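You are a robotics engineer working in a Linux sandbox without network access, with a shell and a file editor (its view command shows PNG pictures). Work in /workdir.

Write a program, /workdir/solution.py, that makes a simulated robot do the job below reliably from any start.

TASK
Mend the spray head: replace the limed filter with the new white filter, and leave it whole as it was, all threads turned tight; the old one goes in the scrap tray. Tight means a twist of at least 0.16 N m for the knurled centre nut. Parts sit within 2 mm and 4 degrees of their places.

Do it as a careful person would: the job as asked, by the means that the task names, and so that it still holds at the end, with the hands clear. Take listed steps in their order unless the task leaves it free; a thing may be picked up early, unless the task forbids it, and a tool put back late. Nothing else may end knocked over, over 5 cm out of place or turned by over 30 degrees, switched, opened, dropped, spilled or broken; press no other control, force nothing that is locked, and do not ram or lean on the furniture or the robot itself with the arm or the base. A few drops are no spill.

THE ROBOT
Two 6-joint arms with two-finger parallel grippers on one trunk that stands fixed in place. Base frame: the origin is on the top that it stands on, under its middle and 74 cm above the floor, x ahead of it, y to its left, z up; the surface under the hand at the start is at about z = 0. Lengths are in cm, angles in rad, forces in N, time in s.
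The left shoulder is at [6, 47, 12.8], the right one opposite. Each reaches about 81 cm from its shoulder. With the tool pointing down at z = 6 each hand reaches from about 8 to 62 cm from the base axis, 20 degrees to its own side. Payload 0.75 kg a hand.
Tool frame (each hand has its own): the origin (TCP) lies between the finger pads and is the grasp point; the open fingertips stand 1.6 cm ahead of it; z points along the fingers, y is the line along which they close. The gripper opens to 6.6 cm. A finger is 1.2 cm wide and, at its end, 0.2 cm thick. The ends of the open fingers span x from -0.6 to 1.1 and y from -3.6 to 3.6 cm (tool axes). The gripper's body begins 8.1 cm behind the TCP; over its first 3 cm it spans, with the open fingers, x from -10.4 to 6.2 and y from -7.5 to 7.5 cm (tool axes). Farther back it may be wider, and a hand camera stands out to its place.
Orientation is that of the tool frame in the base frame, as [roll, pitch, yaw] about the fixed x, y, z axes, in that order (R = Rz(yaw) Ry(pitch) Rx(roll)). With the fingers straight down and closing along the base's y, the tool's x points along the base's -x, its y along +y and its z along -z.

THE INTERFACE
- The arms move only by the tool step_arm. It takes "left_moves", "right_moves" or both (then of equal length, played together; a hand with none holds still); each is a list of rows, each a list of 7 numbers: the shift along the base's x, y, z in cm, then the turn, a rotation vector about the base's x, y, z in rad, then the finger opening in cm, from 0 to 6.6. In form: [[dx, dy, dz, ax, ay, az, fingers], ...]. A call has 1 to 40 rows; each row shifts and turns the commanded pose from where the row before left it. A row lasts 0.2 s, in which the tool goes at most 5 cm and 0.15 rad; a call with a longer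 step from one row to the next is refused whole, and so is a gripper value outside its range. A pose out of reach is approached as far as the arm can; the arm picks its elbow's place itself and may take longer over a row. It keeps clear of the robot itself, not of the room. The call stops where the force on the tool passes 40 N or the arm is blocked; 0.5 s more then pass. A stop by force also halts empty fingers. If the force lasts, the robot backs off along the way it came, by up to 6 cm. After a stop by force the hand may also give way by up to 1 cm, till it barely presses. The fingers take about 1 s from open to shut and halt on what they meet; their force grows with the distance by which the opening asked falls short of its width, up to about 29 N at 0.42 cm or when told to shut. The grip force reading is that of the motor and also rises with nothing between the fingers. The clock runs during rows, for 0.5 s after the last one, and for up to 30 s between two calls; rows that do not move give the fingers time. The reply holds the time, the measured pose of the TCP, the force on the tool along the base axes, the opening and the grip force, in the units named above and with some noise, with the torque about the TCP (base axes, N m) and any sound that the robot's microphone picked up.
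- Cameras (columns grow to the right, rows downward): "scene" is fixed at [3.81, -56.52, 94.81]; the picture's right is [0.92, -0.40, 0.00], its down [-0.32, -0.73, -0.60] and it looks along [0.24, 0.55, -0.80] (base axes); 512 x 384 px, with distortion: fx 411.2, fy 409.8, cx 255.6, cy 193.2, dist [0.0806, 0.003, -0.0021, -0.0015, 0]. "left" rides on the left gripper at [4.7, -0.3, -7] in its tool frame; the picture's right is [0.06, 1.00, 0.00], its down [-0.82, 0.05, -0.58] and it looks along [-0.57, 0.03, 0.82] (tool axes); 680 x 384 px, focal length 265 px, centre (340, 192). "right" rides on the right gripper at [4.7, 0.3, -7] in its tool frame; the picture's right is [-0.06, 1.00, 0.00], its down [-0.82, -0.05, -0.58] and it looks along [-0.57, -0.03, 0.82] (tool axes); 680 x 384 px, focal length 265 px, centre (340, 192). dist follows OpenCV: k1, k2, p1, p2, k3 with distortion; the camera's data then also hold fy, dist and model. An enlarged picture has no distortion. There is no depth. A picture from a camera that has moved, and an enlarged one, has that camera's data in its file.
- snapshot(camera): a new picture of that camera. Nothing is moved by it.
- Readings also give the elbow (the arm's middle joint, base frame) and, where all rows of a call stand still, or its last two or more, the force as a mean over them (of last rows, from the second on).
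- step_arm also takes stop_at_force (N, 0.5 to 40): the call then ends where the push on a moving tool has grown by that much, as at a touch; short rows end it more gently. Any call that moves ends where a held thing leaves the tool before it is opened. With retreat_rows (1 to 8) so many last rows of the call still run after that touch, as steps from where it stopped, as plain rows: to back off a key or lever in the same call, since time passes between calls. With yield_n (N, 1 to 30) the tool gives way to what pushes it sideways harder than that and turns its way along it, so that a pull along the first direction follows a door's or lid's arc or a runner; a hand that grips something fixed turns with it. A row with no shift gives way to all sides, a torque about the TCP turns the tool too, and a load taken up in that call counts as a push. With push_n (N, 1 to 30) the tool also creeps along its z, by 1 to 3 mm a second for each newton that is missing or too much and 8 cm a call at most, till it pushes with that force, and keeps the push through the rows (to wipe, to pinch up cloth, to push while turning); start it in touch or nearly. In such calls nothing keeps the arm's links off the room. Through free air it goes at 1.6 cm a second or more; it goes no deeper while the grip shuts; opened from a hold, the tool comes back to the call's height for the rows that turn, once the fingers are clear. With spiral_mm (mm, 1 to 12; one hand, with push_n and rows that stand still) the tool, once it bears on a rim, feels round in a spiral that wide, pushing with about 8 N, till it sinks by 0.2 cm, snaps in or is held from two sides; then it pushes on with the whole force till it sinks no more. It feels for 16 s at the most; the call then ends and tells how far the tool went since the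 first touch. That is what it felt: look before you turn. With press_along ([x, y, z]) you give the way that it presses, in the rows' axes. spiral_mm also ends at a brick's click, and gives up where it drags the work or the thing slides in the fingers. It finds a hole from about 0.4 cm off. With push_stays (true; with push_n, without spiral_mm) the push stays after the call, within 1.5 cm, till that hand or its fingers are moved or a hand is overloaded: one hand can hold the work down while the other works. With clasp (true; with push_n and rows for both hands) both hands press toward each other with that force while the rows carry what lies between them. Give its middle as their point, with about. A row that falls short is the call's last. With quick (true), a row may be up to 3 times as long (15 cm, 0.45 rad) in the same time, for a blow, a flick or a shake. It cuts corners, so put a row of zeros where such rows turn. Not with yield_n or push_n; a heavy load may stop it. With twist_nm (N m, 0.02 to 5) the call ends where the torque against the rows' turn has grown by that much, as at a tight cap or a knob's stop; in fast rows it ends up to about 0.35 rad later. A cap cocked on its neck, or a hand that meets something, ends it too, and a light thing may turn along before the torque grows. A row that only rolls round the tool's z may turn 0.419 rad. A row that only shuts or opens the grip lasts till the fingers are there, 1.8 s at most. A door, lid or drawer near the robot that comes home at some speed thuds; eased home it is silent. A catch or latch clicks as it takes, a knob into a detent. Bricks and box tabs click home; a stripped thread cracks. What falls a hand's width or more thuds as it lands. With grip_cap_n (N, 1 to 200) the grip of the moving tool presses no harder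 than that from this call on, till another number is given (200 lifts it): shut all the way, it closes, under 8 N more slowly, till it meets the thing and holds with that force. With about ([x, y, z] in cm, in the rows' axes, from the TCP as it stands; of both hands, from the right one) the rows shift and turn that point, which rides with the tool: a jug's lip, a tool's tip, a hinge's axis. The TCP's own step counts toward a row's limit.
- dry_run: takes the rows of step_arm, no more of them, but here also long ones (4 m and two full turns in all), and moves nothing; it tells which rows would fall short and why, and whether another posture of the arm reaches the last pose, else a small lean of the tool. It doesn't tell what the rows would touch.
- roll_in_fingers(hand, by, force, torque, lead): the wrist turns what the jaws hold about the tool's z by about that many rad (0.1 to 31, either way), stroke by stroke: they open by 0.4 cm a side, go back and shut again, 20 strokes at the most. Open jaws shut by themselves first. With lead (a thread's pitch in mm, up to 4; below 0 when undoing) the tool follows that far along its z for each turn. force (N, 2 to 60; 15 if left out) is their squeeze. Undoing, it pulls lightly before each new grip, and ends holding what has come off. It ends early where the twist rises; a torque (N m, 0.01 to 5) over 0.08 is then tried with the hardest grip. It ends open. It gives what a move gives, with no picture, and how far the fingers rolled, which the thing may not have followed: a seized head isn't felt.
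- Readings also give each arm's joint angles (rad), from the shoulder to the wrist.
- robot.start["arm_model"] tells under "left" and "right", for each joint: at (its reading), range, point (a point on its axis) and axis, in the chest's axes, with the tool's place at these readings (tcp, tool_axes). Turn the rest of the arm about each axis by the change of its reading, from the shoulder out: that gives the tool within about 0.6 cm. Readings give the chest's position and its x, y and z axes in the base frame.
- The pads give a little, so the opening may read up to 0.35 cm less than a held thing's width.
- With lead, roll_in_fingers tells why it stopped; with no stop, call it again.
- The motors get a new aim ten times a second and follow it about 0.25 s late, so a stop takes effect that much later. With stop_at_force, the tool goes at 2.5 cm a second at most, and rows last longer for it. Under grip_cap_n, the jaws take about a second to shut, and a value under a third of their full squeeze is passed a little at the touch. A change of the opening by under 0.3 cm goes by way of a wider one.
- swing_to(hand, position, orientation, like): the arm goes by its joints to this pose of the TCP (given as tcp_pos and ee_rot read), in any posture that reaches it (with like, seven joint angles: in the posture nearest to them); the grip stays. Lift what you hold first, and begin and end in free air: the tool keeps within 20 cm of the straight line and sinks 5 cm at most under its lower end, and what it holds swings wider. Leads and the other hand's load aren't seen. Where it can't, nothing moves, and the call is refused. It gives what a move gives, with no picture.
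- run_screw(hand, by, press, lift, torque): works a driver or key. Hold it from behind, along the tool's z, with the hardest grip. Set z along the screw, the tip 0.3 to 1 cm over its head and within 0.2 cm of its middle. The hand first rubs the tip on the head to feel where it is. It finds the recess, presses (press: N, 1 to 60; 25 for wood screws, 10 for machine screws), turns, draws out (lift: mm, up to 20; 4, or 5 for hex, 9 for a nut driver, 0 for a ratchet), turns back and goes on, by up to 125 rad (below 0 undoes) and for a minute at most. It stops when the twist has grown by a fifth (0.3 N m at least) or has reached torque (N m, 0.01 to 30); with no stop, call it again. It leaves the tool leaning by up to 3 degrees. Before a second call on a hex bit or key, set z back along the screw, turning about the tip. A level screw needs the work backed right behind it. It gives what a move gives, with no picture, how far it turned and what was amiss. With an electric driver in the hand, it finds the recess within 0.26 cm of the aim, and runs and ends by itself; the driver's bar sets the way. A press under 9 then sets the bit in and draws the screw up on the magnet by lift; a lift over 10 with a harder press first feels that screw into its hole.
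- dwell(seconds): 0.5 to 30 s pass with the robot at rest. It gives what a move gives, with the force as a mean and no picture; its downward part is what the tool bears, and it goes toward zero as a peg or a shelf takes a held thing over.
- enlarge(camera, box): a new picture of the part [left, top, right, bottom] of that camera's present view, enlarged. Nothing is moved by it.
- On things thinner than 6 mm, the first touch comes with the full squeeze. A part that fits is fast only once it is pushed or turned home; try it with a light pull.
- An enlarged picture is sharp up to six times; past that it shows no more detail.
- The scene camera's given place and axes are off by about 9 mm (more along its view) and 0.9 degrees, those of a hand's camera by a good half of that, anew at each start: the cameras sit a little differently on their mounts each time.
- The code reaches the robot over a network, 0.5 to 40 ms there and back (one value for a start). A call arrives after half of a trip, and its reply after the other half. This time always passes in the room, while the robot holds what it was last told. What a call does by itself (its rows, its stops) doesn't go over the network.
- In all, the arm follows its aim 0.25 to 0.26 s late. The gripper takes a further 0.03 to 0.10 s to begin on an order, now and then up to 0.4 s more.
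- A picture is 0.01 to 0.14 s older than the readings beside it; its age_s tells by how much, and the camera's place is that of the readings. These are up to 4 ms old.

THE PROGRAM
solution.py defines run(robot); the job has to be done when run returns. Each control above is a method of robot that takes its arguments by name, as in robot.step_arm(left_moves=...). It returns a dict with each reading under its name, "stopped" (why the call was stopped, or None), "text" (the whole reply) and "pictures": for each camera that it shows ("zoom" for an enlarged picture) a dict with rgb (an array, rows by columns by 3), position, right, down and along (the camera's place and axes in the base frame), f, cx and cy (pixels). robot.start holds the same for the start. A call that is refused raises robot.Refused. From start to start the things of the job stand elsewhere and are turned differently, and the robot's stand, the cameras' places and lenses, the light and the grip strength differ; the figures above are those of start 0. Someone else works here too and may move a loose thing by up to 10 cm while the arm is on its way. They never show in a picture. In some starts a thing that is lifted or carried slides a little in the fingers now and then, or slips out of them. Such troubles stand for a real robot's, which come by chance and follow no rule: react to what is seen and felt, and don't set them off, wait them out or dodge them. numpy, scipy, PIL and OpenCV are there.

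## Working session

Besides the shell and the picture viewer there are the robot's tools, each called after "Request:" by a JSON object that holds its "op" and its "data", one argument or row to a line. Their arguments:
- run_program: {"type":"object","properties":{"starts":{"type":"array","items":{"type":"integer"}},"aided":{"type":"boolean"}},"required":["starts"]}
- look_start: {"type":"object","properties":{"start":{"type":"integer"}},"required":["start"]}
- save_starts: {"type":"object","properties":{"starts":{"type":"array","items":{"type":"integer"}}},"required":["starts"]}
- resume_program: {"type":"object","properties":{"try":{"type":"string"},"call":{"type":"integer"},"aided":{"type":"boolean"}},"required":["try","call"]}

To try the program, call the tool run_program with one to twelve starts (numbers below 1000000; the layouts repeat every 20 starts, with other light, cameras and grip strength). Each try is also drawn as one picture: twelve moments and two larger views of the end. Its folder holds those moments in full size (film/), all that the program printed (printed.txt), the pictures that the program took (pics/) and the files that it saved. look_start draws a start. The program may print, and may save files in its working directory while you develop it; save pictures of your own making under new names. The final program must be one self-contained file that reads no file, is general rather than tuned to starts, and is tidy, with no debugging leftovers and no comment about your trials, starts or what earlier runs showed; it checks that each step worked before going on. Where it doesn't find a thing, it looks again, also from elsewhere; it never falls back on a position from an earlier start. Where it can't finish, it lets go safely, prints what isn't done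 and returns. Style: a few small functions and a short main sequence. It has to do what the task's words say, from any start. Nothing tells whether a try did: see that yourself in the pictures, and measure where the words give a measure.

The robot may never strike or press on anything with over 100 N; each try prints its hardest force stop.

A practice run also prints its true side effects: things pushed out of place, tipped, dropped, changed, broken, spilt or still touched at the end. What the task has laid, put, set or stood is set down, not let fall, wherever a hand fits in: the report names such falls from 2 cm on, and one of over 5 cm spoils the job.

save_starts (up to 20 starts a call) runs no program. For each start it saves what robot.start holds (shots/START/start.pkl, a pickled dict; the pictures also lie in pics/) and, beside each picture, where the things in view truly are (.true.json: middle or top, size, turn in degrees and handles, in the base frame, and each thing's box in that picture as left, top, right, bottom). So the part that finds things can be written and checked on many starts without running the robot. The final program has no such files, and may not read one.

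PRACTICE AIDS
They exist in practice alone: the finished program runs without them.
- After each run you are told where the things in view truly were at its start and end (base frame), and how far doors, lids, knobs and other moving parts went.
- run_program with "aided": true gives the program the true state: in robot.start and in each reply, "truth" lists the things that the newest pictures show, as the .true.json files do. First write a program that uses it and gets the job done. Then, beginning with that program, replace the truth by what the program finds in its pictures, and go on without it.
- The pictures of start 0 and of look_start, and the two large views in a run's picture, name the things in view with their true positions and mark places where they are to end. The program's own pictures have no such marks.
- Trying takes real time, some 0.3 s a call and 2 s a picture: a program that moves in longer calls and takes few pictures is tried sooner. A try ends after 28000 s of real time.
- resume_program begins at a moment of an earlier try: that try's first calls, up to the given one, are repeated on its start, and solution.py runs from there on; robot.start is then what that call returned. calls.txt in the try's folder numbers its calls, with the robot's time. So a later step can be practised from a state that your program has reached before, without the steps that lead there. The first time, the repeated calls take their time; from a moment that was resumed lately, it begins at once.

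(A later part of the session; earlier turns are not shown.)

Request:
{"op": "run_program", "data": {
  "starts": [100,101,103,104,107,109,111,115],
  "aided": true
}}

```text
start 100: the program ran to its end; ended at 608 s after 490 calls; force stops 0; side effects: none; picture: runs/030_start100/film.png
truly, at the start (base frame, cm): white filter middle [30.4, 3.5, 1.3], turned -171.0 degrees; chrome shell middle [30.8, 19.0, 9.3], turned -90.0 degrees; spray rose middle [30.8, 19.0, 11.1], turned -90.0 degrees; knurled centre nut middle [30.8, 19.0, 12.5], turned -90.0 degrees; scrap tray top [21.0, -8.6, 0.4], turned -115.0 degrees; leaflet middle [59.9, 22.5, 13.3], turned -83.0 degrees
truly, at the end (base frame, cm): white filter middle [30.8, 18.9, 9.1], turned 143.0 degrees; chrome shell middle [30.8, 19.0, 9.3], turned -91.0 degrees; spray rose middle [30.9, 19.0, 11.1], turned -86.0 degrees; knurled centre nut middle [30.8, 19.0, 12.5], turned 7.0 degrees; limed filter middle [20.2, -8.8, 1.7], turned -160.0 degrees; scrap tray top [21.0, -8.6, 0.4], turned -115.0 degrees; leaflet middle [59.9, 22.5, 13.3], turned -83.0 degrees
 231.5 #170 PRINT Trouble: the limed filter is not where it was.
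 352.8 #276     SOUND heard: thud
 354.2 #277 PRINT Trouble: INJECTED drop of the new filter at [19.86  4.73  0.  ] tilt 0.5.
 607.5 #490 PRINT The spray head is mended.
 607.5 #490 END cpu 53

start 101: the program ran to its end; ended at 722 s after 531 calls; force stops 0; side effects: none; picture: runs/030_start101/film.png
truly, at the start (base frame, cm): white filter middle [26.0, 3.2, 1.3], turned -175.0 degrees; chrome shell middle [20.8, -1.0, 9.3], turned -90.0 degrees; spray rose middle [20.8, -1.0, 11.1], turned -90.0 degrees; knurled centre nut middle [20.8, -1.0, 12.5], turned -90.0 degrees; scrap tray top [15.4, -26.9, 0.4], turned -101.0 degrees; leaflet middle [39.3, 8.7, 13.3], turned -91.0 degrees; scrap tray middle [15.4, -26.9, 1.5], turned -101.0 degrees
truly, at the end (base frame, cm): white filter middle [20.8, -1.0, 9.1], turned 129.0 degrees; chrome shell middle [20.8, -1.0, 9.3], turned -59.0 degrees; spray rose middle [20.8, -1.0, 11.1], turned -49.0 degrees; knurled centre nut middle [20.8, -1.0, 12.5], turned -16.0 degrees; limed filter middle [17.1, -26.6, 1.7], turned 123.0 degrees; scrap tray top [15.4, -26.8, 0.4], turned -101.0 degrees; descaler carton middle [51.8, 56.0, 3.0], turned -85.0 degrees; scrap tray middle [15.4, -26.8, 1.5], turned -101.0 degrees; leaflet middle [39.3, 8.7, 13.3], turned -91.0 degrees
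 174.9 #124     SOUND heard: thud
 177.1 #125 PRINT Trouble: INJECTED drop of the shell at [11.89  5.79  0.  ] tilt 0.9.
 215.2 #160 PRINT Trouble: INJECTED drop of the limed filter at [16.22 17.05  0.  ] tilt 0.3.
 465.9 #337 PRINT Trouble: the shell is not where it was.
 721.8 #531 PRINT The spray head is mended.
 721.8 #531 END cpu 103

start 103: the program ran to its end; ended at 912 s after 690 calls; force stops 0; side effects: none; picture: runs/030_start103/film.png
truly, at the start (base frame, cm): white filter middle [11.1, 3.9, 1.3], turned -155.0 degrees; chrome shell middle [20.8, 4.0, 9.3], turned -90.0 degrees; spray rose middle [20.8, 4.0, 11.1], turned -90.0 degrees; knurled centre nut middle [20.8, 4.0, 12.5], turned -90.0 degrees; scrap tray top [21.1, -19.4, 0.4], turned 19.0 degrees; leaflet middle [41.6, 3.9, 13.3], turned -90.0 degrees; scrap tray middle [21.1, -19.4, 1.5], turned 19.0 degrees
truly, at the end (base frame, cm): white filter middle [13.7, -2.6, 1.7], turned -114.0 degrees; chrome shell middle [20.4, 26.5, 1.5], turned -90.0 degrees; spray rose middle [9.8, 14.5, 0.7], turned -90.0 degrees; knurled centre nut middle [20.3, 17.8, 0.7], turned -65.0 degrees; limed filter middle [20.7, -19.6, 1.7], turned 50.0 degrees; scrap tray top [21.1, -19.4, 0.4], turned 19.0 degrees; descaler carton middle [51.8, 61.0, 3.0], turned -85.0 degrees; scrap tray middle [21.1, -19.4, 1.5], turned 19.0 degrees
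 240.9 #171     SOUND heard: thud
 242.3 #172 PRINT Trouble: INJECTED drop of the limed filter at [14.46 -4.64  0.  ] tilt 0.4.
 313.8 #236 PRINT Trouble: the fingers met something on their way to the new filter.
 332.6 #256 PRINT Trouble: the fingers met something on their way to the new filter.
 352.6 #277 PRINT Trouble: the fingers met something on their way to the new filter.
 372.5 #298 PRINT Trouble: the fingers met something on their way to the new filter.
 403.8 #328 PRINT Trouble: INJECTED drop of the new filter at [12.15 -2.    0.  ] tilt 0.4.
 562.6 #444 PRINT Trouble: the new filter is nowhere to be seen.
 739.0 #567 PRINT Trouble: the new filter is nowhere to be seen.
 905.3 #684 PRINT Trouble: the new filter is nowhere to be seen.
 911.6 #690 PRINT Not done: fit the new filter; fit the shell; fit the rose; do the nut up tight; see that the limed filter is still in the tray.
 911.6 #690 END cpu 159

start 104: the program ran to its end; ended at 535 s after 453 calls; force stops 0; side effects: none; picture: runs/030_start104/film.png
truly, at the start (base frame, cm): white filter middle [9.2, 7.6, 1.3], turned 3.0 degrees; chrome shell middle [30.8, 14.0, 9.3], turned -90.0 degrees; spray rose middle [30.8, 14.0, 11.1], turned -90.0 degrees; knurled centre nut middle [30.8, 14.0, 12.5], turned -90.0 degrees; scrap tray top [31.4, 0.7, 0.4], turned -78.0 degrees; leaflet middle [55.1, 17.3, 13.3], turned -87.0 degrees
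truly, at the end (base frame, cm): chrome shell middle [30.8, 14.0, 9.3], turned -87.0 degrees; spray rose middle [30.7, 14.0, 11.1], turned -93.0 degrees; knurled centre nut middle [30.8, 14.0, 12.5], turned -9.0 degrees; limed filter middle [31.2, 0.7, 1.7], turned -90.0 degrees; scrap tray top [31.4, 0.7, 0.4], turned -78.0 degrees; leaflet middle [55.1, 17.3, 13.3], turned -87.0 degrees
 224.9 #178     SOUND heard: thud
 226.1 #179 PRINT Trouble: INJECTED drop of the new filter at [21.33 19.56  0.  ] tilt 0.3.
 237.1 #194 PRINT Trouble: the new filter is not where it was.
 271.8 #226     SOUND heard: thud
 273.4 #227 PRINT Trouble: INJECTED drop of the new filter at [17.39 21.13  0.  ] tilt 0.6.
 304.8 #255     SOUND heard: thud
 306.8 #256 PRINT Trouble: INJECTED drop of the new filter at [14.07 23.13  0.  ] tilt 0.8.
 534.9 #453 PRINT The spray head is mended.
 534.9 #453 END cpu 54

start 107: the program ran to its end; ended at 616 s after 482 calls; force stops 0; side effects: none; picture: runs/030_start107/film.png
truly, at the start (base frame, cm): white filter middle [3.3, -12.5, 1.3], turned -73.0 degrees; chrome shell middle [15.8, 14.0, 9.3], turned -90.0 degrees; spray rose middle [15.8, 14.0, 11.1], turned -90.0 degrees; knurled centre nut middle [15.8, 14.0, 12.5], turned -90.0 degrees; scrap tray top [19.5, -17.0, 0.4], turned -86.0 degrees; leaflet middle [38.7, 15.3, 13.3], turned -107.0 degrees; scrap tray middle [19.5, -17.0, 1.5], turned -86.0 degrees
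truly, at the end (base frame, cm): chrome shell middle [15.9, 14.0, 9.3], turned -99.0 degrees; spray rose middle [15.8, 13.9, 11.1], turned -98.0 degrees; knurled centre nut middle [15.8, 14.0, 12.5], turned -50.0 degrees; limed filter middle [19.3, -17.0, 1.7], turned -81.0 degrees; scrap tray top [19.5, -17.0, 0.4], turned -86.0 degrees; leaflet middle [38.7, 15.3, 13.3], turned -107.0 degrees; descaler carton middle [46.8, 71.0, 3.0], turned -85.0 degrees; scrap tray middle [19.5, -17.0, 1.5], turned -86.0 degrees
 290.6 #223     SOUND heard: thud
 292.8 #224 PRINT Trouble: INJECTED drop of the new filter at [12.47 27.98  0.  ] tilt 0.9.
 432.4 #357     SOUND heard: thud
 434.7 #358 PRINT Trouble: INJECTED drop of the nut at [10.13  0.18  0.  ] tilt 0.9.
 615.6 #482 PRINT The spray head is mended.
 615.6 #482 END cpu 75

start 109: the program ran to its end; ended at 748 s after 556 calls; force stops 0; side effects: none; picture: runs/030_start109/film.png
truly, at the start (base frame, cm): white filter middle [17.6, 1.1, 1.3], turned 15.0 degrees; chrome shell middle [20.8, 9.0, 9.3], turned -90.0 degrees; spray rose middle [20.8, 9.0, 11.1], turned -90.0 degrees; knurled centre nut middle [20.8, 9.0, 12.5], turned -90.0 degrees; scrap tray top [18.1, -9.8, 0.4], turned 163.0 degrees; leaflet middle [47.9, 5.3, 13.3], turned -94.0 degrees; scrap tray middle [18.1, -9.8, 1.5], turned 163.0 degrees
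truly, at the end (base frame, cm): chrome shell middle [20.9, 9.0, 9.3], turned -91.0 degrees; spray rose middle [20.8, 9.0, 11.1], turned -93.0 degrees; knurled centre nut middle [20.8, 9.0, 12.5], turned -115.0 degrees; limed filter middle [18.1, -9.7, 1.7], turned -90.0 degrees; scrap tray top [18.2, -9.8, 0.4], turned 163.0 degrees; descaler carton middle [51.8, 66.0, 3.0], turned -85.0 degrees
 282.4 #207     SOUND heard: thud
 283.4 #208 PRINT Trouble: INJECTED drop of the new filter at [10.14  1.5   0.  ] tilt 0.2.
 417.3 #341     SOUND heard: thud
 418.2 #342 PRINT Trouble: INJECTED drop of the nut at [12.27 17.24  0.  ] tilt 0.2.
 443.9 #367     SOUND heard: thud
 446.1 #368 PRINT Trouble: INJECTED drop of the nut at [15.46 23.1   0.  ] tilt 0.9.
 561.1 #443 PRINT Trouble: the nut slid past the start of the thread, so it is being turned over.
 747.8 #556 PRINT The spray head is mended.
 747.8 #556 END cpu 106

start 111: the program ran to its end; ended at 730 s after 563 calls; force stops 0; side effects: none; picture: runs/030_start111/film.png
truly, at the start (base frame, cm): white filter middle [13.2, 17.2, 1.3], turned 15.0 degrees; chrome shell middle [20.8, 9.0, 9.3], turned -90.0 degrees; spray rose middle [20.8, 9.0, 11.1], turned -90.0 degrees; knurled centre nut middle [20.8, 9.0, 12.5], turned -90.0 degrees; scrap tray top [23.4, -20.5, 0.4], turned -51.0 degrees; leaflet middle [40.9, 20.9, 13.3], turned -86.0 degrees; scrap tray middle [23.4, -20.5, 1.5], turned -51.0 degrees
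truly, at the end (base frame, cm): chrome shell middle [20.9, 9.0, 9.3], turned -106.0 degrees; spray rose middle [20.9, 9.0, 11.1], turned -76.0 degrees; knurled centre nut middle [20.8, 9.0, 12.5], turned 124.0 degrees; limed filter middle [23.4, -20.7, 1.7], turned -90.0 degrees; scrap tray top [23.4, -20.5, 0.4], turned -51.0 degrees; leaflet middle [40.9, 20.9, 13.3], turned -86.0 degrees; scrap tray middle [23.4, -20.5, 1.5], turned -51.0 degrees; descaler carton middle [51.8, 66.0, 3.0], turned -85.0 degrees
 139.7 #98      SOUND heard: thud
 140.5 #99  PRINT Trouble: INJECTED drop of the rose at [11.71 10.46  0.  ] tilt 0.1.
 166.9 #126     SOUND heard: thud
 168.3 #127 PRINT Trouble: INJECTED drop of the shell at [10.58  3.19  0.  ] tilt 0.4.
 390.5 #340     SOUND heard: thud
 392.7 #341 PRINT Trouble: INJECTED drop of the nut at [11.1  3.   0. ] tilt 0.9.
 530.9 #432 PRINT Trouble: the nut slid past the start of the thread, so it is being turned over.
 730.3 #563 PRINT The spray head is mended.
 730.3 #563 END cpu 100

start 115: the program ran to its end; ended at 352 s after 262 calls; force stops 7, the hardest at 94 N; side effects: spray filter old was dropped, not set down; picture: runs/030_start115/film.png
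truly, at the start (base frame, cm): white filter middle [17.5, 0.0, 1.3], turned 115.0 degrees; chrome shell middle [15.8, 14.0, 9.3], turned -90.0 degrees; spray rose middle [15.8, 14.0, 11.1], turned -90.0 degrees; knurled centre nut middle [15.8, 14.0, 12.5], turned -90.0 degrees; scrap tray top [15.3, -11.5, 0.4], turned -85.0 degrees; leaflet middle [41.1, 23.6, 13.3], turned -94.0 degrees
truly, at the end (base frame, cm): white filter middle [17.5, 0.0, 1.3], turned 115.0 degrees; chrome shell middle [8.8, 21.7, 1.5], turned -90.0 degrees; spray rose middle [23.7, 23.4, 0.7], turned -50.0 degrees; knurled centre nut middle [25.2, 29.4, 0.7], turned -62.0 degrees; limed filter middle [0.5, 7.2, 1.3], turned 91.0 degrees; scrap tray top [15.3, -11.5, 0.4], turned -85.0 degrees; leaflet middle [41.1, 23.6, 13.3], turned -94.0 degrees; descaler carton middle [46.8, 71.0, 3.0], turned -85.0 degrees
 242.1 #180     SOUND heard: thud
 243.4 #181 PRINT Trouble: INJECTED drop of the limed filter at [11.38  1.71  0.  ] tilt 0.4.
 263.4 #193     STOPPED stopped in row 7 (right hand): the force on the tool passed its limit at 94 N (the readings are from after the stop); the commanded pose is now the measured one
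 263.4 #193 PRINT Trouble: the right arm was stopped on its way.
 276.4 #203     STOPPED stopped in row 2 (right hand): the force on the tool passed its limit at 47 N (the readings are from after the stop); the commanded pose is now the measured one
 276.4 #203 PRINT Trouble: the right arm was stopped on its way.
 292.2 #215     STOPPED stopped in row 7 (right hand): the force on the tool passed its limit at 69 N (the readings are from after the stop); the commanded pose is now the measured one
 292.2 #215 PRINT Trouble: the right arm was stopped on its way.
 307.9 #226     STOPPED stopped in row 7 (right hand): the force on the tool passed its limit at 61 N (the readings are from after the stop); the commanded pose is now the measured one
 307.9 #226 PRINT Trouble: the right arm was stopped on its way.
 320.9 #236     STOPPED stopped in row 2 (right hand): the force on the tool passed its limit at 44 N (the readings are from after the stop); the commanded pose is now the measured one
 320.9 #236 PRINT Trouble: the right arm was stopped on its way.
 333.9 #246     STOPPED stopped in row 2 (right hand): the force on the tool passed its limit at 61 N (the readings are from after the stop); the commanded pose is now the measured one
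 333.9 #246 PRINT Trouble: the right arm was stopped on its way.
 346.9 #256     STOPPED stopped in row 2 (right hand): the force on the tool passed its limit at 46 N (the readings are from after the stop); the commanded pose is now the measured one
 346.9 #256 PRINT Trouble: the right arm was stopped on its way.
 352.4 #262 PRINT Not done: put the limed filter in the scrap tray; fit the new filter; fit the shell; fit the rose; do the nut up tight; see that the limed filter is still in the tray.
 352.4 #262 END cpu 39
```

```bash
cd /workdir; wc -l src/*.py; ls runs | tail -20; cat dev/build.sh; cat dev/x_drop.py
```

```text
   77 src/a_base.py
  217 src/b_vision.py
  242 src/c_arm.py
  182 src/d_bench.py
  467 src/e_job.py
 1185 total
027_start67
027_start68
027_start71
027_start72
027_start73
027_start74
028_start60
028_start74
029_start12
029_start6
029_start67
029_start72
030_start100
030_start101
030_start103
030_start104
030_start107
030_start109
030_start111
030_start115
#!/bin/bash
cd /workdir; cat src/*.py > solution.py
[ "$1" = final ] || cat dev/hooks.py >> solution.py
[ -n "$2" ] && cat "$2" >> solution.py
python3 -c "exec(open('solution.py').read())" && rm -f log.txt; wc -l solution.py

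_rng = np.random.default_rng()
_dropped = []
_WHO = list(_rng.choice(['nut', 'nut', 'nut', 'new filter', 'new filter', 'limed filter', 'shell', 'rose'], 3))
_pick = pick
def pick(bench, arm, part):
    _pick(bench, arm, part)
    if part.name in _WHO and _dropped.count(part.name) < _WHO.count(part.name) and _rng.random() < 0.7:
        _dropped.append(part.name)
        for _ in range(200):
            place = bench.head + np.r_[_rng.uniform(-18, 18, 2), 0]
            if 25 < apart(place, arm.shoulder) < 50 and place[0] > 10 and bench.room(at(place, 4), part) > 3 and bench.before_leaflet(place) > 10: break
        yaw = arm.heading(place) + 1.0
        arm.travel(place, yaw)
        tilt = _rng.uniform(0.2, 1.0) * (0.4 if part is bench.rose else 1)
        arm.move(at(place, CARRY - 2), down(yaw, -tilt))
        arm.open()
        arm.move(at(place, CARRY), down(yaw))
        part.foot = at(place, 0)
        raise Stuck(f'INJECTED drop of the {part.name} at {place} tilt {tilt:.1f}')
```

```bash
cd /workdir; cat src/a_base.py src/b_vision.py
```

```text
"""Mend the spray head: take it apart, swap the filter, and screw it together again.

Lengths are in cm, angles in rad. Poses are in the base frame, with the table top at z = 0.
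"""
from functools import cached_property
from itertools import chain

import cv2
import numpy as np
from scipy.optimize import least_squares
from scipy.spatial.transform import Rotation

UP = np.array([0.0, 0.0, 1.0])

# Lower and upper limits of brightness, blueness and greenness, against those of the table.
WOOD = ((-0.5, -0.2, -0.22), (0.35, 0.17, 0.17))
WHITE = ((0.0, 0.25, 0.1), (2, 0.85, 0.8))
GREY = ((-3, 0.2, 0.12), (2, 0.95, 0.75))
DARK_GREY = ((-3, 0.2, 0.12), (0.1, 0.95, 0.75))
TAN = ((-0.8, 0.03, 0.08), (0.5, 0.33, 0.5))
RED = ((-2, -2, -3), (0.3, 0.0, -0.6))
BLUE = ((-1.2, 0.85, 0.6), (1, 3, 3))
CYAN = ((-1.1, 1.0, 0.95), (1, 3, 3))

# The colour, the height and the range of area of the scrap tray, as seen from above.
TRAY = RED, 1.5, (70, 220)
LEAFLET_HALF, LEAFLET_SLOPE = 21.0, 1.96
CELL = 0.5
FINGER_X, FINGER_TIP, WIDE_OPEN = 0.27, 1.6, 6.6
PINCH = np.array([FINGER_X, 0, 1.1])
TILT_BACK, TILT_AHEAD = 0.58, -0.87
CARRY, SURVEY = 18.5, 25.0
STUD_TOP, TRAY_FLOOR = 13.0, 0.4
THREAD, RISE_PER_RAD = 37.0, 0.02


class Stuck(Exception):
    """A step that did not work."""


def turn(vector):
    return Rotation.from_rotvec(vector).as_matrix()


def turn_between(start, end):
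    return Rotation.from_matrix(end @ start.T).as_rotvec()


def down(yaw, tilt=0.0):
    """Tool axes with the fingers down; a tilt above 0 swings them back, about the line along which they close."""
    return turn(UP * yaw) @ np.diag([-1.0, 1.0, -1.0]) @ turn([0, tilt, 0])


def yaw_of(axes):
    return np.arctan2(-axes[1, 0], -axes[0, 0])


def at(place, z):
    return np.asarray(place, float) * [1, 1, 0] + UP * z


def apart(a, b):
    """Distance in the table's plane."""
    return np.linalg.norm(np.asarray(a)[..., :2] - np.asarray(b)[..., :2], axis=-1)


def lattice(centre, reach, steps):
    lines = [c + s * np.arange(-int(r / s), int(r / s) + 1) for c, r, s in zip(centre, reach, steps)]
    return np.stack(np.meshgrid(*lines, indexing='ij'), -1)


def grid(centre, reach, steps):
    """Points round centre; reach is the half extent along each axis."""
    return lattice(centre, reach, steps).reshape(-1, 3)


BENCH = lattice((22, 0, 0), (30, 50, 0), (CELL, CELL, 1))[:, :, 0]

# ---------------------------------------------------------------- pictures

class View:
    """A picture and the pose of its camera."""

    def __init__(self, picture, position, axes):
        self.rgb, self.position, self.axes = picture['rgb'], position, axes
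        self.f, self.middle = picture['f'], np.array([picture['cx'], picture['cy']]) - 0.5
        self.barrel = picture['dist'][0] if 'dist' in picture else 0.0

    @cached_property
    def tone(self):
        """Brightness, blueness and greenness, against those of the table."""
        red, green, blue = cv2.split(np.log(cv2.GaussianBlur(self.rgb.astype(np.float32), (0, 0), 0.9) + 12))
        tone = cv2.merge([(red + green + blue) / 3, blue - red, 2 * (green - red)])
        some = tone[::4, ::4].reshape(-1, 3)
        wood = some[(some[:, 0] > 4.4) & (some[:, 1] < -0.36) & (some[:, 2] > -0.9)]
        return tone - (np.median(wood, 0) if len(wood) else np.float32([4.9, -0.6, -0.45]))

    def enlarged(self, robot, camera, centre, radius):
        """A new picture from this pose that shows a ball round centre as large as it fits."""
        size = np.array(self.rgb.shape[1::-1])
        half = size / 2 * np.clip(2 * radius * self.scale(centre) / size[1], 1 / 6, 1)
        middle = np.clip(self.pixels(centre), half, size - half)
        box = [round(edge) for edge in (*(middle - half), *(middle + half))]
        return View(robot.enlarge(camera=camera, box=box)['pictures']['zoom'], self.position, self.axes)

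    def pixels(self, points):
        local = (points - self.position) @ self.axes
        flat = local[..., :2] / np.maximum(local[..., 2:], 0.1)
        if self.barrel:
            flat = flat * (1 + self.barrel * np.minimum((flat ** 2).sum(-1, keepdims=True), 1))
        return flat * self.f + self.middle

    def scale(self, points):
        """Pixels per cm at these points."""
        return self.f / np.maximum((points - self.position) @ self.axes[:, 2], 0.1)

    def sample(self, pixels):
        """Colours at pixels of shape (rows, columns, 2); NaN off the picture."""
        return np.concatenate([
            cv2.remap(self.tone, chunk.astype(np.float32), None, cv2.INTER_LINEAR, borderValue=(np.nan,) * 3)
            for chunk in np.array_split(pixels, 1 + len(pixels) // 30000)])

    def colours(self, points):
        return self.sample(self.pixels(points))


def axes_of(picture):
    return np.stack([picture['right'], picture['down'], picture['along']], 1)


def coloured(colours, limits):
    return ((colours > limits[0]) & (colours < limits[1])).all(-1)


def circle(radius, z=0.0, count=48):
    """An outline: rows of a point and the direction of the edge there."""
    angle = np.linspace(0, 2 * np.pi, count, endpoint=False)
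    spoke = np.c_[np.cos(angle), np.sin(angle), 0 * angle]
    return np.hstack([radius * spoke + UP * z, np.cross(UP, spoke)])


def line(start, way, count=12):
    share = np.linspace(0.15, 0.85, count)[:, None]
    return np.hstack([start + share * way, np.tile(way / np.linalg.norm(way), (count, 1))])


def placed(outline, centre, axes=np.eye(3)):
    return np.hstack([outline[:, :3] @ axes.T + centre, outline[:, 3:] @ axes.T])


def across(view, outline):
    """For each point of an outline, the direction across it in the picture."""
    along = view.pixels(outline[:, :3] + 0.01 * outline[:, 3:]) - view.pixels(outline[:, :3])
    return along[:, ::-1] * [1, -1] / np.linalg.norm(along, axis=1, keepdims=True)


def contrast(a, b):
    """Hue counts most: chrome sides mirror the table, and only top faces differ from it in hue."""
    return np.nan_to_num(np.linalg.norm((a - b) * [0.5, 1, 1], axis=-1))


def best_places(view, outline, centres, width, count):
    """Of many places for an outline, some distinct ones that put most of it on edges."""
    scores = []
    for chunk in np.array_split(centres, 1 + len(centres) // 2000):
        pixels = view.pixels(chunk[:, None] + outline[:, :3])
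        aside = across(view, placed(outline, chunk[0])) * max(1.5, width * view.scale(chunk[0]))
        scores.append(np.tanh(contrast(view.sample(pixels + aside), view.sample(pixels - aside)) / 0.25).mean(1))
    centres = centres[np.argsort(-np.concatenate(scores))]
    for _ in range(count):
        if len(centres):
            yield centres[0]
            centres = centres[np.linalg.norm(centres - centres[0], axis=1) > 3 * width]


class Edges:
    """The picture's strongest edge beside each point of an outline."""

    def __init__(self, view, outline, reach):
        pixels = view.pixels(outline[:, :3])
        self.across, self.scale = across(view, outline), view.scale(outline[:, :3])
        offsets = np.linspace(-1, 1, 29) * np.maximum(reach * self.scale, 2.5)[:, None]
        track = pixels[:, None] + offsets[..., None] * self.across[:, None]
        step = contrast(view.sample(track + self.across[:, None]), view.sample(track - self.across[:, None]))
        best = (step * np.exp(-np.linspace(-1, 1, 29) ** 2)).argmax(1, keepdims=True)
        height = np.take_along_axis(step, best, 1)
        peak = np.maximum(step - height / 2, 0) * (np.abs(offsets - np.take_along_axis(offsets, best, 1)) < 2.5)
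        self.found = pixels + self.across * ((peak * offsets).sum(1) / (peak.sum(1) + 1e-9))[:, None]
        self.weight = np.clip(height[:, 0] / 0.05 - 0.5, 0, 1)

    def misses(self, pixels):
        """How far, in cm, these pixels lie off the edges."""
        return ((pixels - self.found) * self.across).sum(1) / self.scale


def fit_outline(view, outline, centre, slack):
    """Shift and turn an outline onto the picture's edges; slack is how free each of the six ways is.

    Returns its centre, its axes and the share of it that lies on edges.
    """
    def pose(change):
        return placed(outline, centre + change[:3], turn(change[3:]))

    def misses(change):
        off = edges.misses(view.pixels(pose(change)[:, :3])) / np.maximum(0.02, 0.5 / edges.scale)
        return np.r_[edges.weight * off / (1 + off ** 2) ** 0.4, change / slack]

    change = np.zeros(6)
    for reach in (0.2, 0.14, 0.1, 0.08):
        edges = Edges(view, pose(change), reach)
        change = least_squares(misses, change, x_scale=slack, max_nfev=20).x
    near = np.abs(edges.misses(view.pixels(pose(change)[:, :3]))) < np.maximum(0.04, 0.8 / edges.scale)
    return centre + change[:3], turn(change[3:]), np.mean(near * edges.weight)


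def find_face(view, part, guess, reach, lean=0.02, allowed=None):
    """The middle and the axes of a part's top face within reach (x, y, z) of guess, or None."""
    step = max(0.1, 1 / view.scale(guess), reach[0] / 150)
    centres = grid(guess, reach, (step, step, 0.025 * np.linalg.norm(guess - view.position)))
    centres = centres[coloured(view.colours(centres[:, None] + part.face), part.colour).mean(1) > 0.6]
    if allowed:
        centres = centres[allowed(view, part, centres)]
    if len(centres):
        fits = [fit_outline(view, part.outline, centre, (1, 1, reach[2] / 2 + 0.01, lean, lean, 1e-4))
                for centre in best_places(view, part.outline[::2], centres, 0.8 * step, 4)]
        centre, axes, share = max(fits, key=lambda fit: fit[2])
        if share > 0.55:
            return centre, axes
    return None


def side_outline(part, yaw, towards):
    """The outline of a part that lies with its axis along yaw, seen from the given direction."""
    axis = turn(UP * yaw)[:, 0]
    side = np.cross(axis, towards) / np.linalg.norm(np.cross(axis, towards))
    rims = np.vstack([circle(part.radius, end * part.height / 2, 32) for end in (-1, 1)])
    flanks = [line(np.array([0, way * part.radius, -part.height / 2]), UP * part.height, 8) for way in (-1, 1)]
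    return placed(np.vstack([rims[rims[:, 0] > 0.1], *flanks]), 0, np.c_[np.cross(side, axis), side, axis])


def find_lying(view, part, guess, reach):
    """The middle of a part that lies on its side within reach of guess, and the yaw of its axis; or None."""
    centres, fits = grid(guess, (reach, reach, 0), (0.12, 0.12, 1)), []
    centres = centres[coloured(view.colours(centres[:, None] + UP * part.radius), part.flank)[:, 0]]
    for yaw in np.arange(16) * np.pi / 16 if len(centres) else ():
        outline = side_outline(part, yaw, view.position - guess)
        start, = best_places(view, outline, centres, 0.1, 1)
        centre, axes, share = fit_outline(view, outline, start, (1, 1, 0.2, 1e-4, 1e-4, 0.1))
        fits.append((share, *centre, yaw + yaw_of(-axes)))
    share, *centre, yaw = max(fits, default=(0, 0))
    return (np.array(centre), yaw) if share > 0.62 else None


def find_patches(view, colour, z, area):
    """The feet of the patches of a colour at height z over the bench whose areas lie in a range, largest first."""
    cells = at(BENCH, z)
    mask = coloured(view.colours(cells), colour).astype(np.uint8)
    count, labels = cv2.connectedComponents(cv2.dilate(mask, np.ones((7, 7), np.uint8)))
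    patches = sorted((cells[(labels == label) & (mask > 0)] for label in range(count)), key=len, reverse=True)
    return [at(patch.mean(0), 0) for patch in patches if area[0] < len(patch) * CELL ** 2 < area[1]]


def find_leaflet(view):
    """The middle of the leaflet's foot and its axes, x being the way it leans back; None if it isn't seen."""
    def whiteness(points):
        colours = view.colours(feet[:, None] + points @ axes.T)
        return np.mean(1.0 * coloured(colours, WHITE) - coloured(colours, WOOD), 1)

    along = np.linspace(-1, 1, 15) * (LEAFLET_HALF - 1)
    paper = np.array([(0.5, y, 0.5 * LEAFLET_SLOPE) for y in along])
    front = np.array([(-0.8, y, 0) for y in along])
    ends = np.array([(0.2, y * (LEAFLET_HALF + 1.5), 0) for y in (-1, 1)])
    feet = grid((40, 10, 0), (20, 33, 0), (0.5, 1.5, 1))
    found = []
    for yaw in np.arange(-0.6, 0.61, 0.04):
        axes = turn(UP * yaw)
        score = np.minimum(whiteness(paper), -whiteness(front)) - 0.8 * np.maximum(whiteness(ends), -0.2)
        found.append((score.max(), feet[score.argmax()], axes))
    score, foot, axes = max(found, key=lambda entry: entry[0])
    return (foot, axes) if score > 0.4 else None


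def find_fingers(view, opening):
    """How far the fingertips seem shifted in a view that is given in the tool's frame, or None."""
    lines = []
    for side in (-1, 1):
        corner = np.array([FINGER_X + 0.52, side * opening / 2, FINGER_TIP])
        width = np.array([-1.04, 0, 0])
        lines += [line(corner, width), line(corner + width, np.array([-0.35, 0, -2])),
                  line(corner - [0, side * 0.08, 0], np.array([0.44, side * 0.77, -2]))]
    outline = np.vstack(lines)
    guess, = best_places(view, outline[::3], grid((0, 0, 0), (1.5, 1.3, 1.9), (0.11, 0.11, 0.11)), 0.09, 1)
    shift, _, share = fit_outline(view, outline, guess, (1, 1, 1, 0.003, 0.003, 0.003))
    return shift if share > 0.75 else None
```

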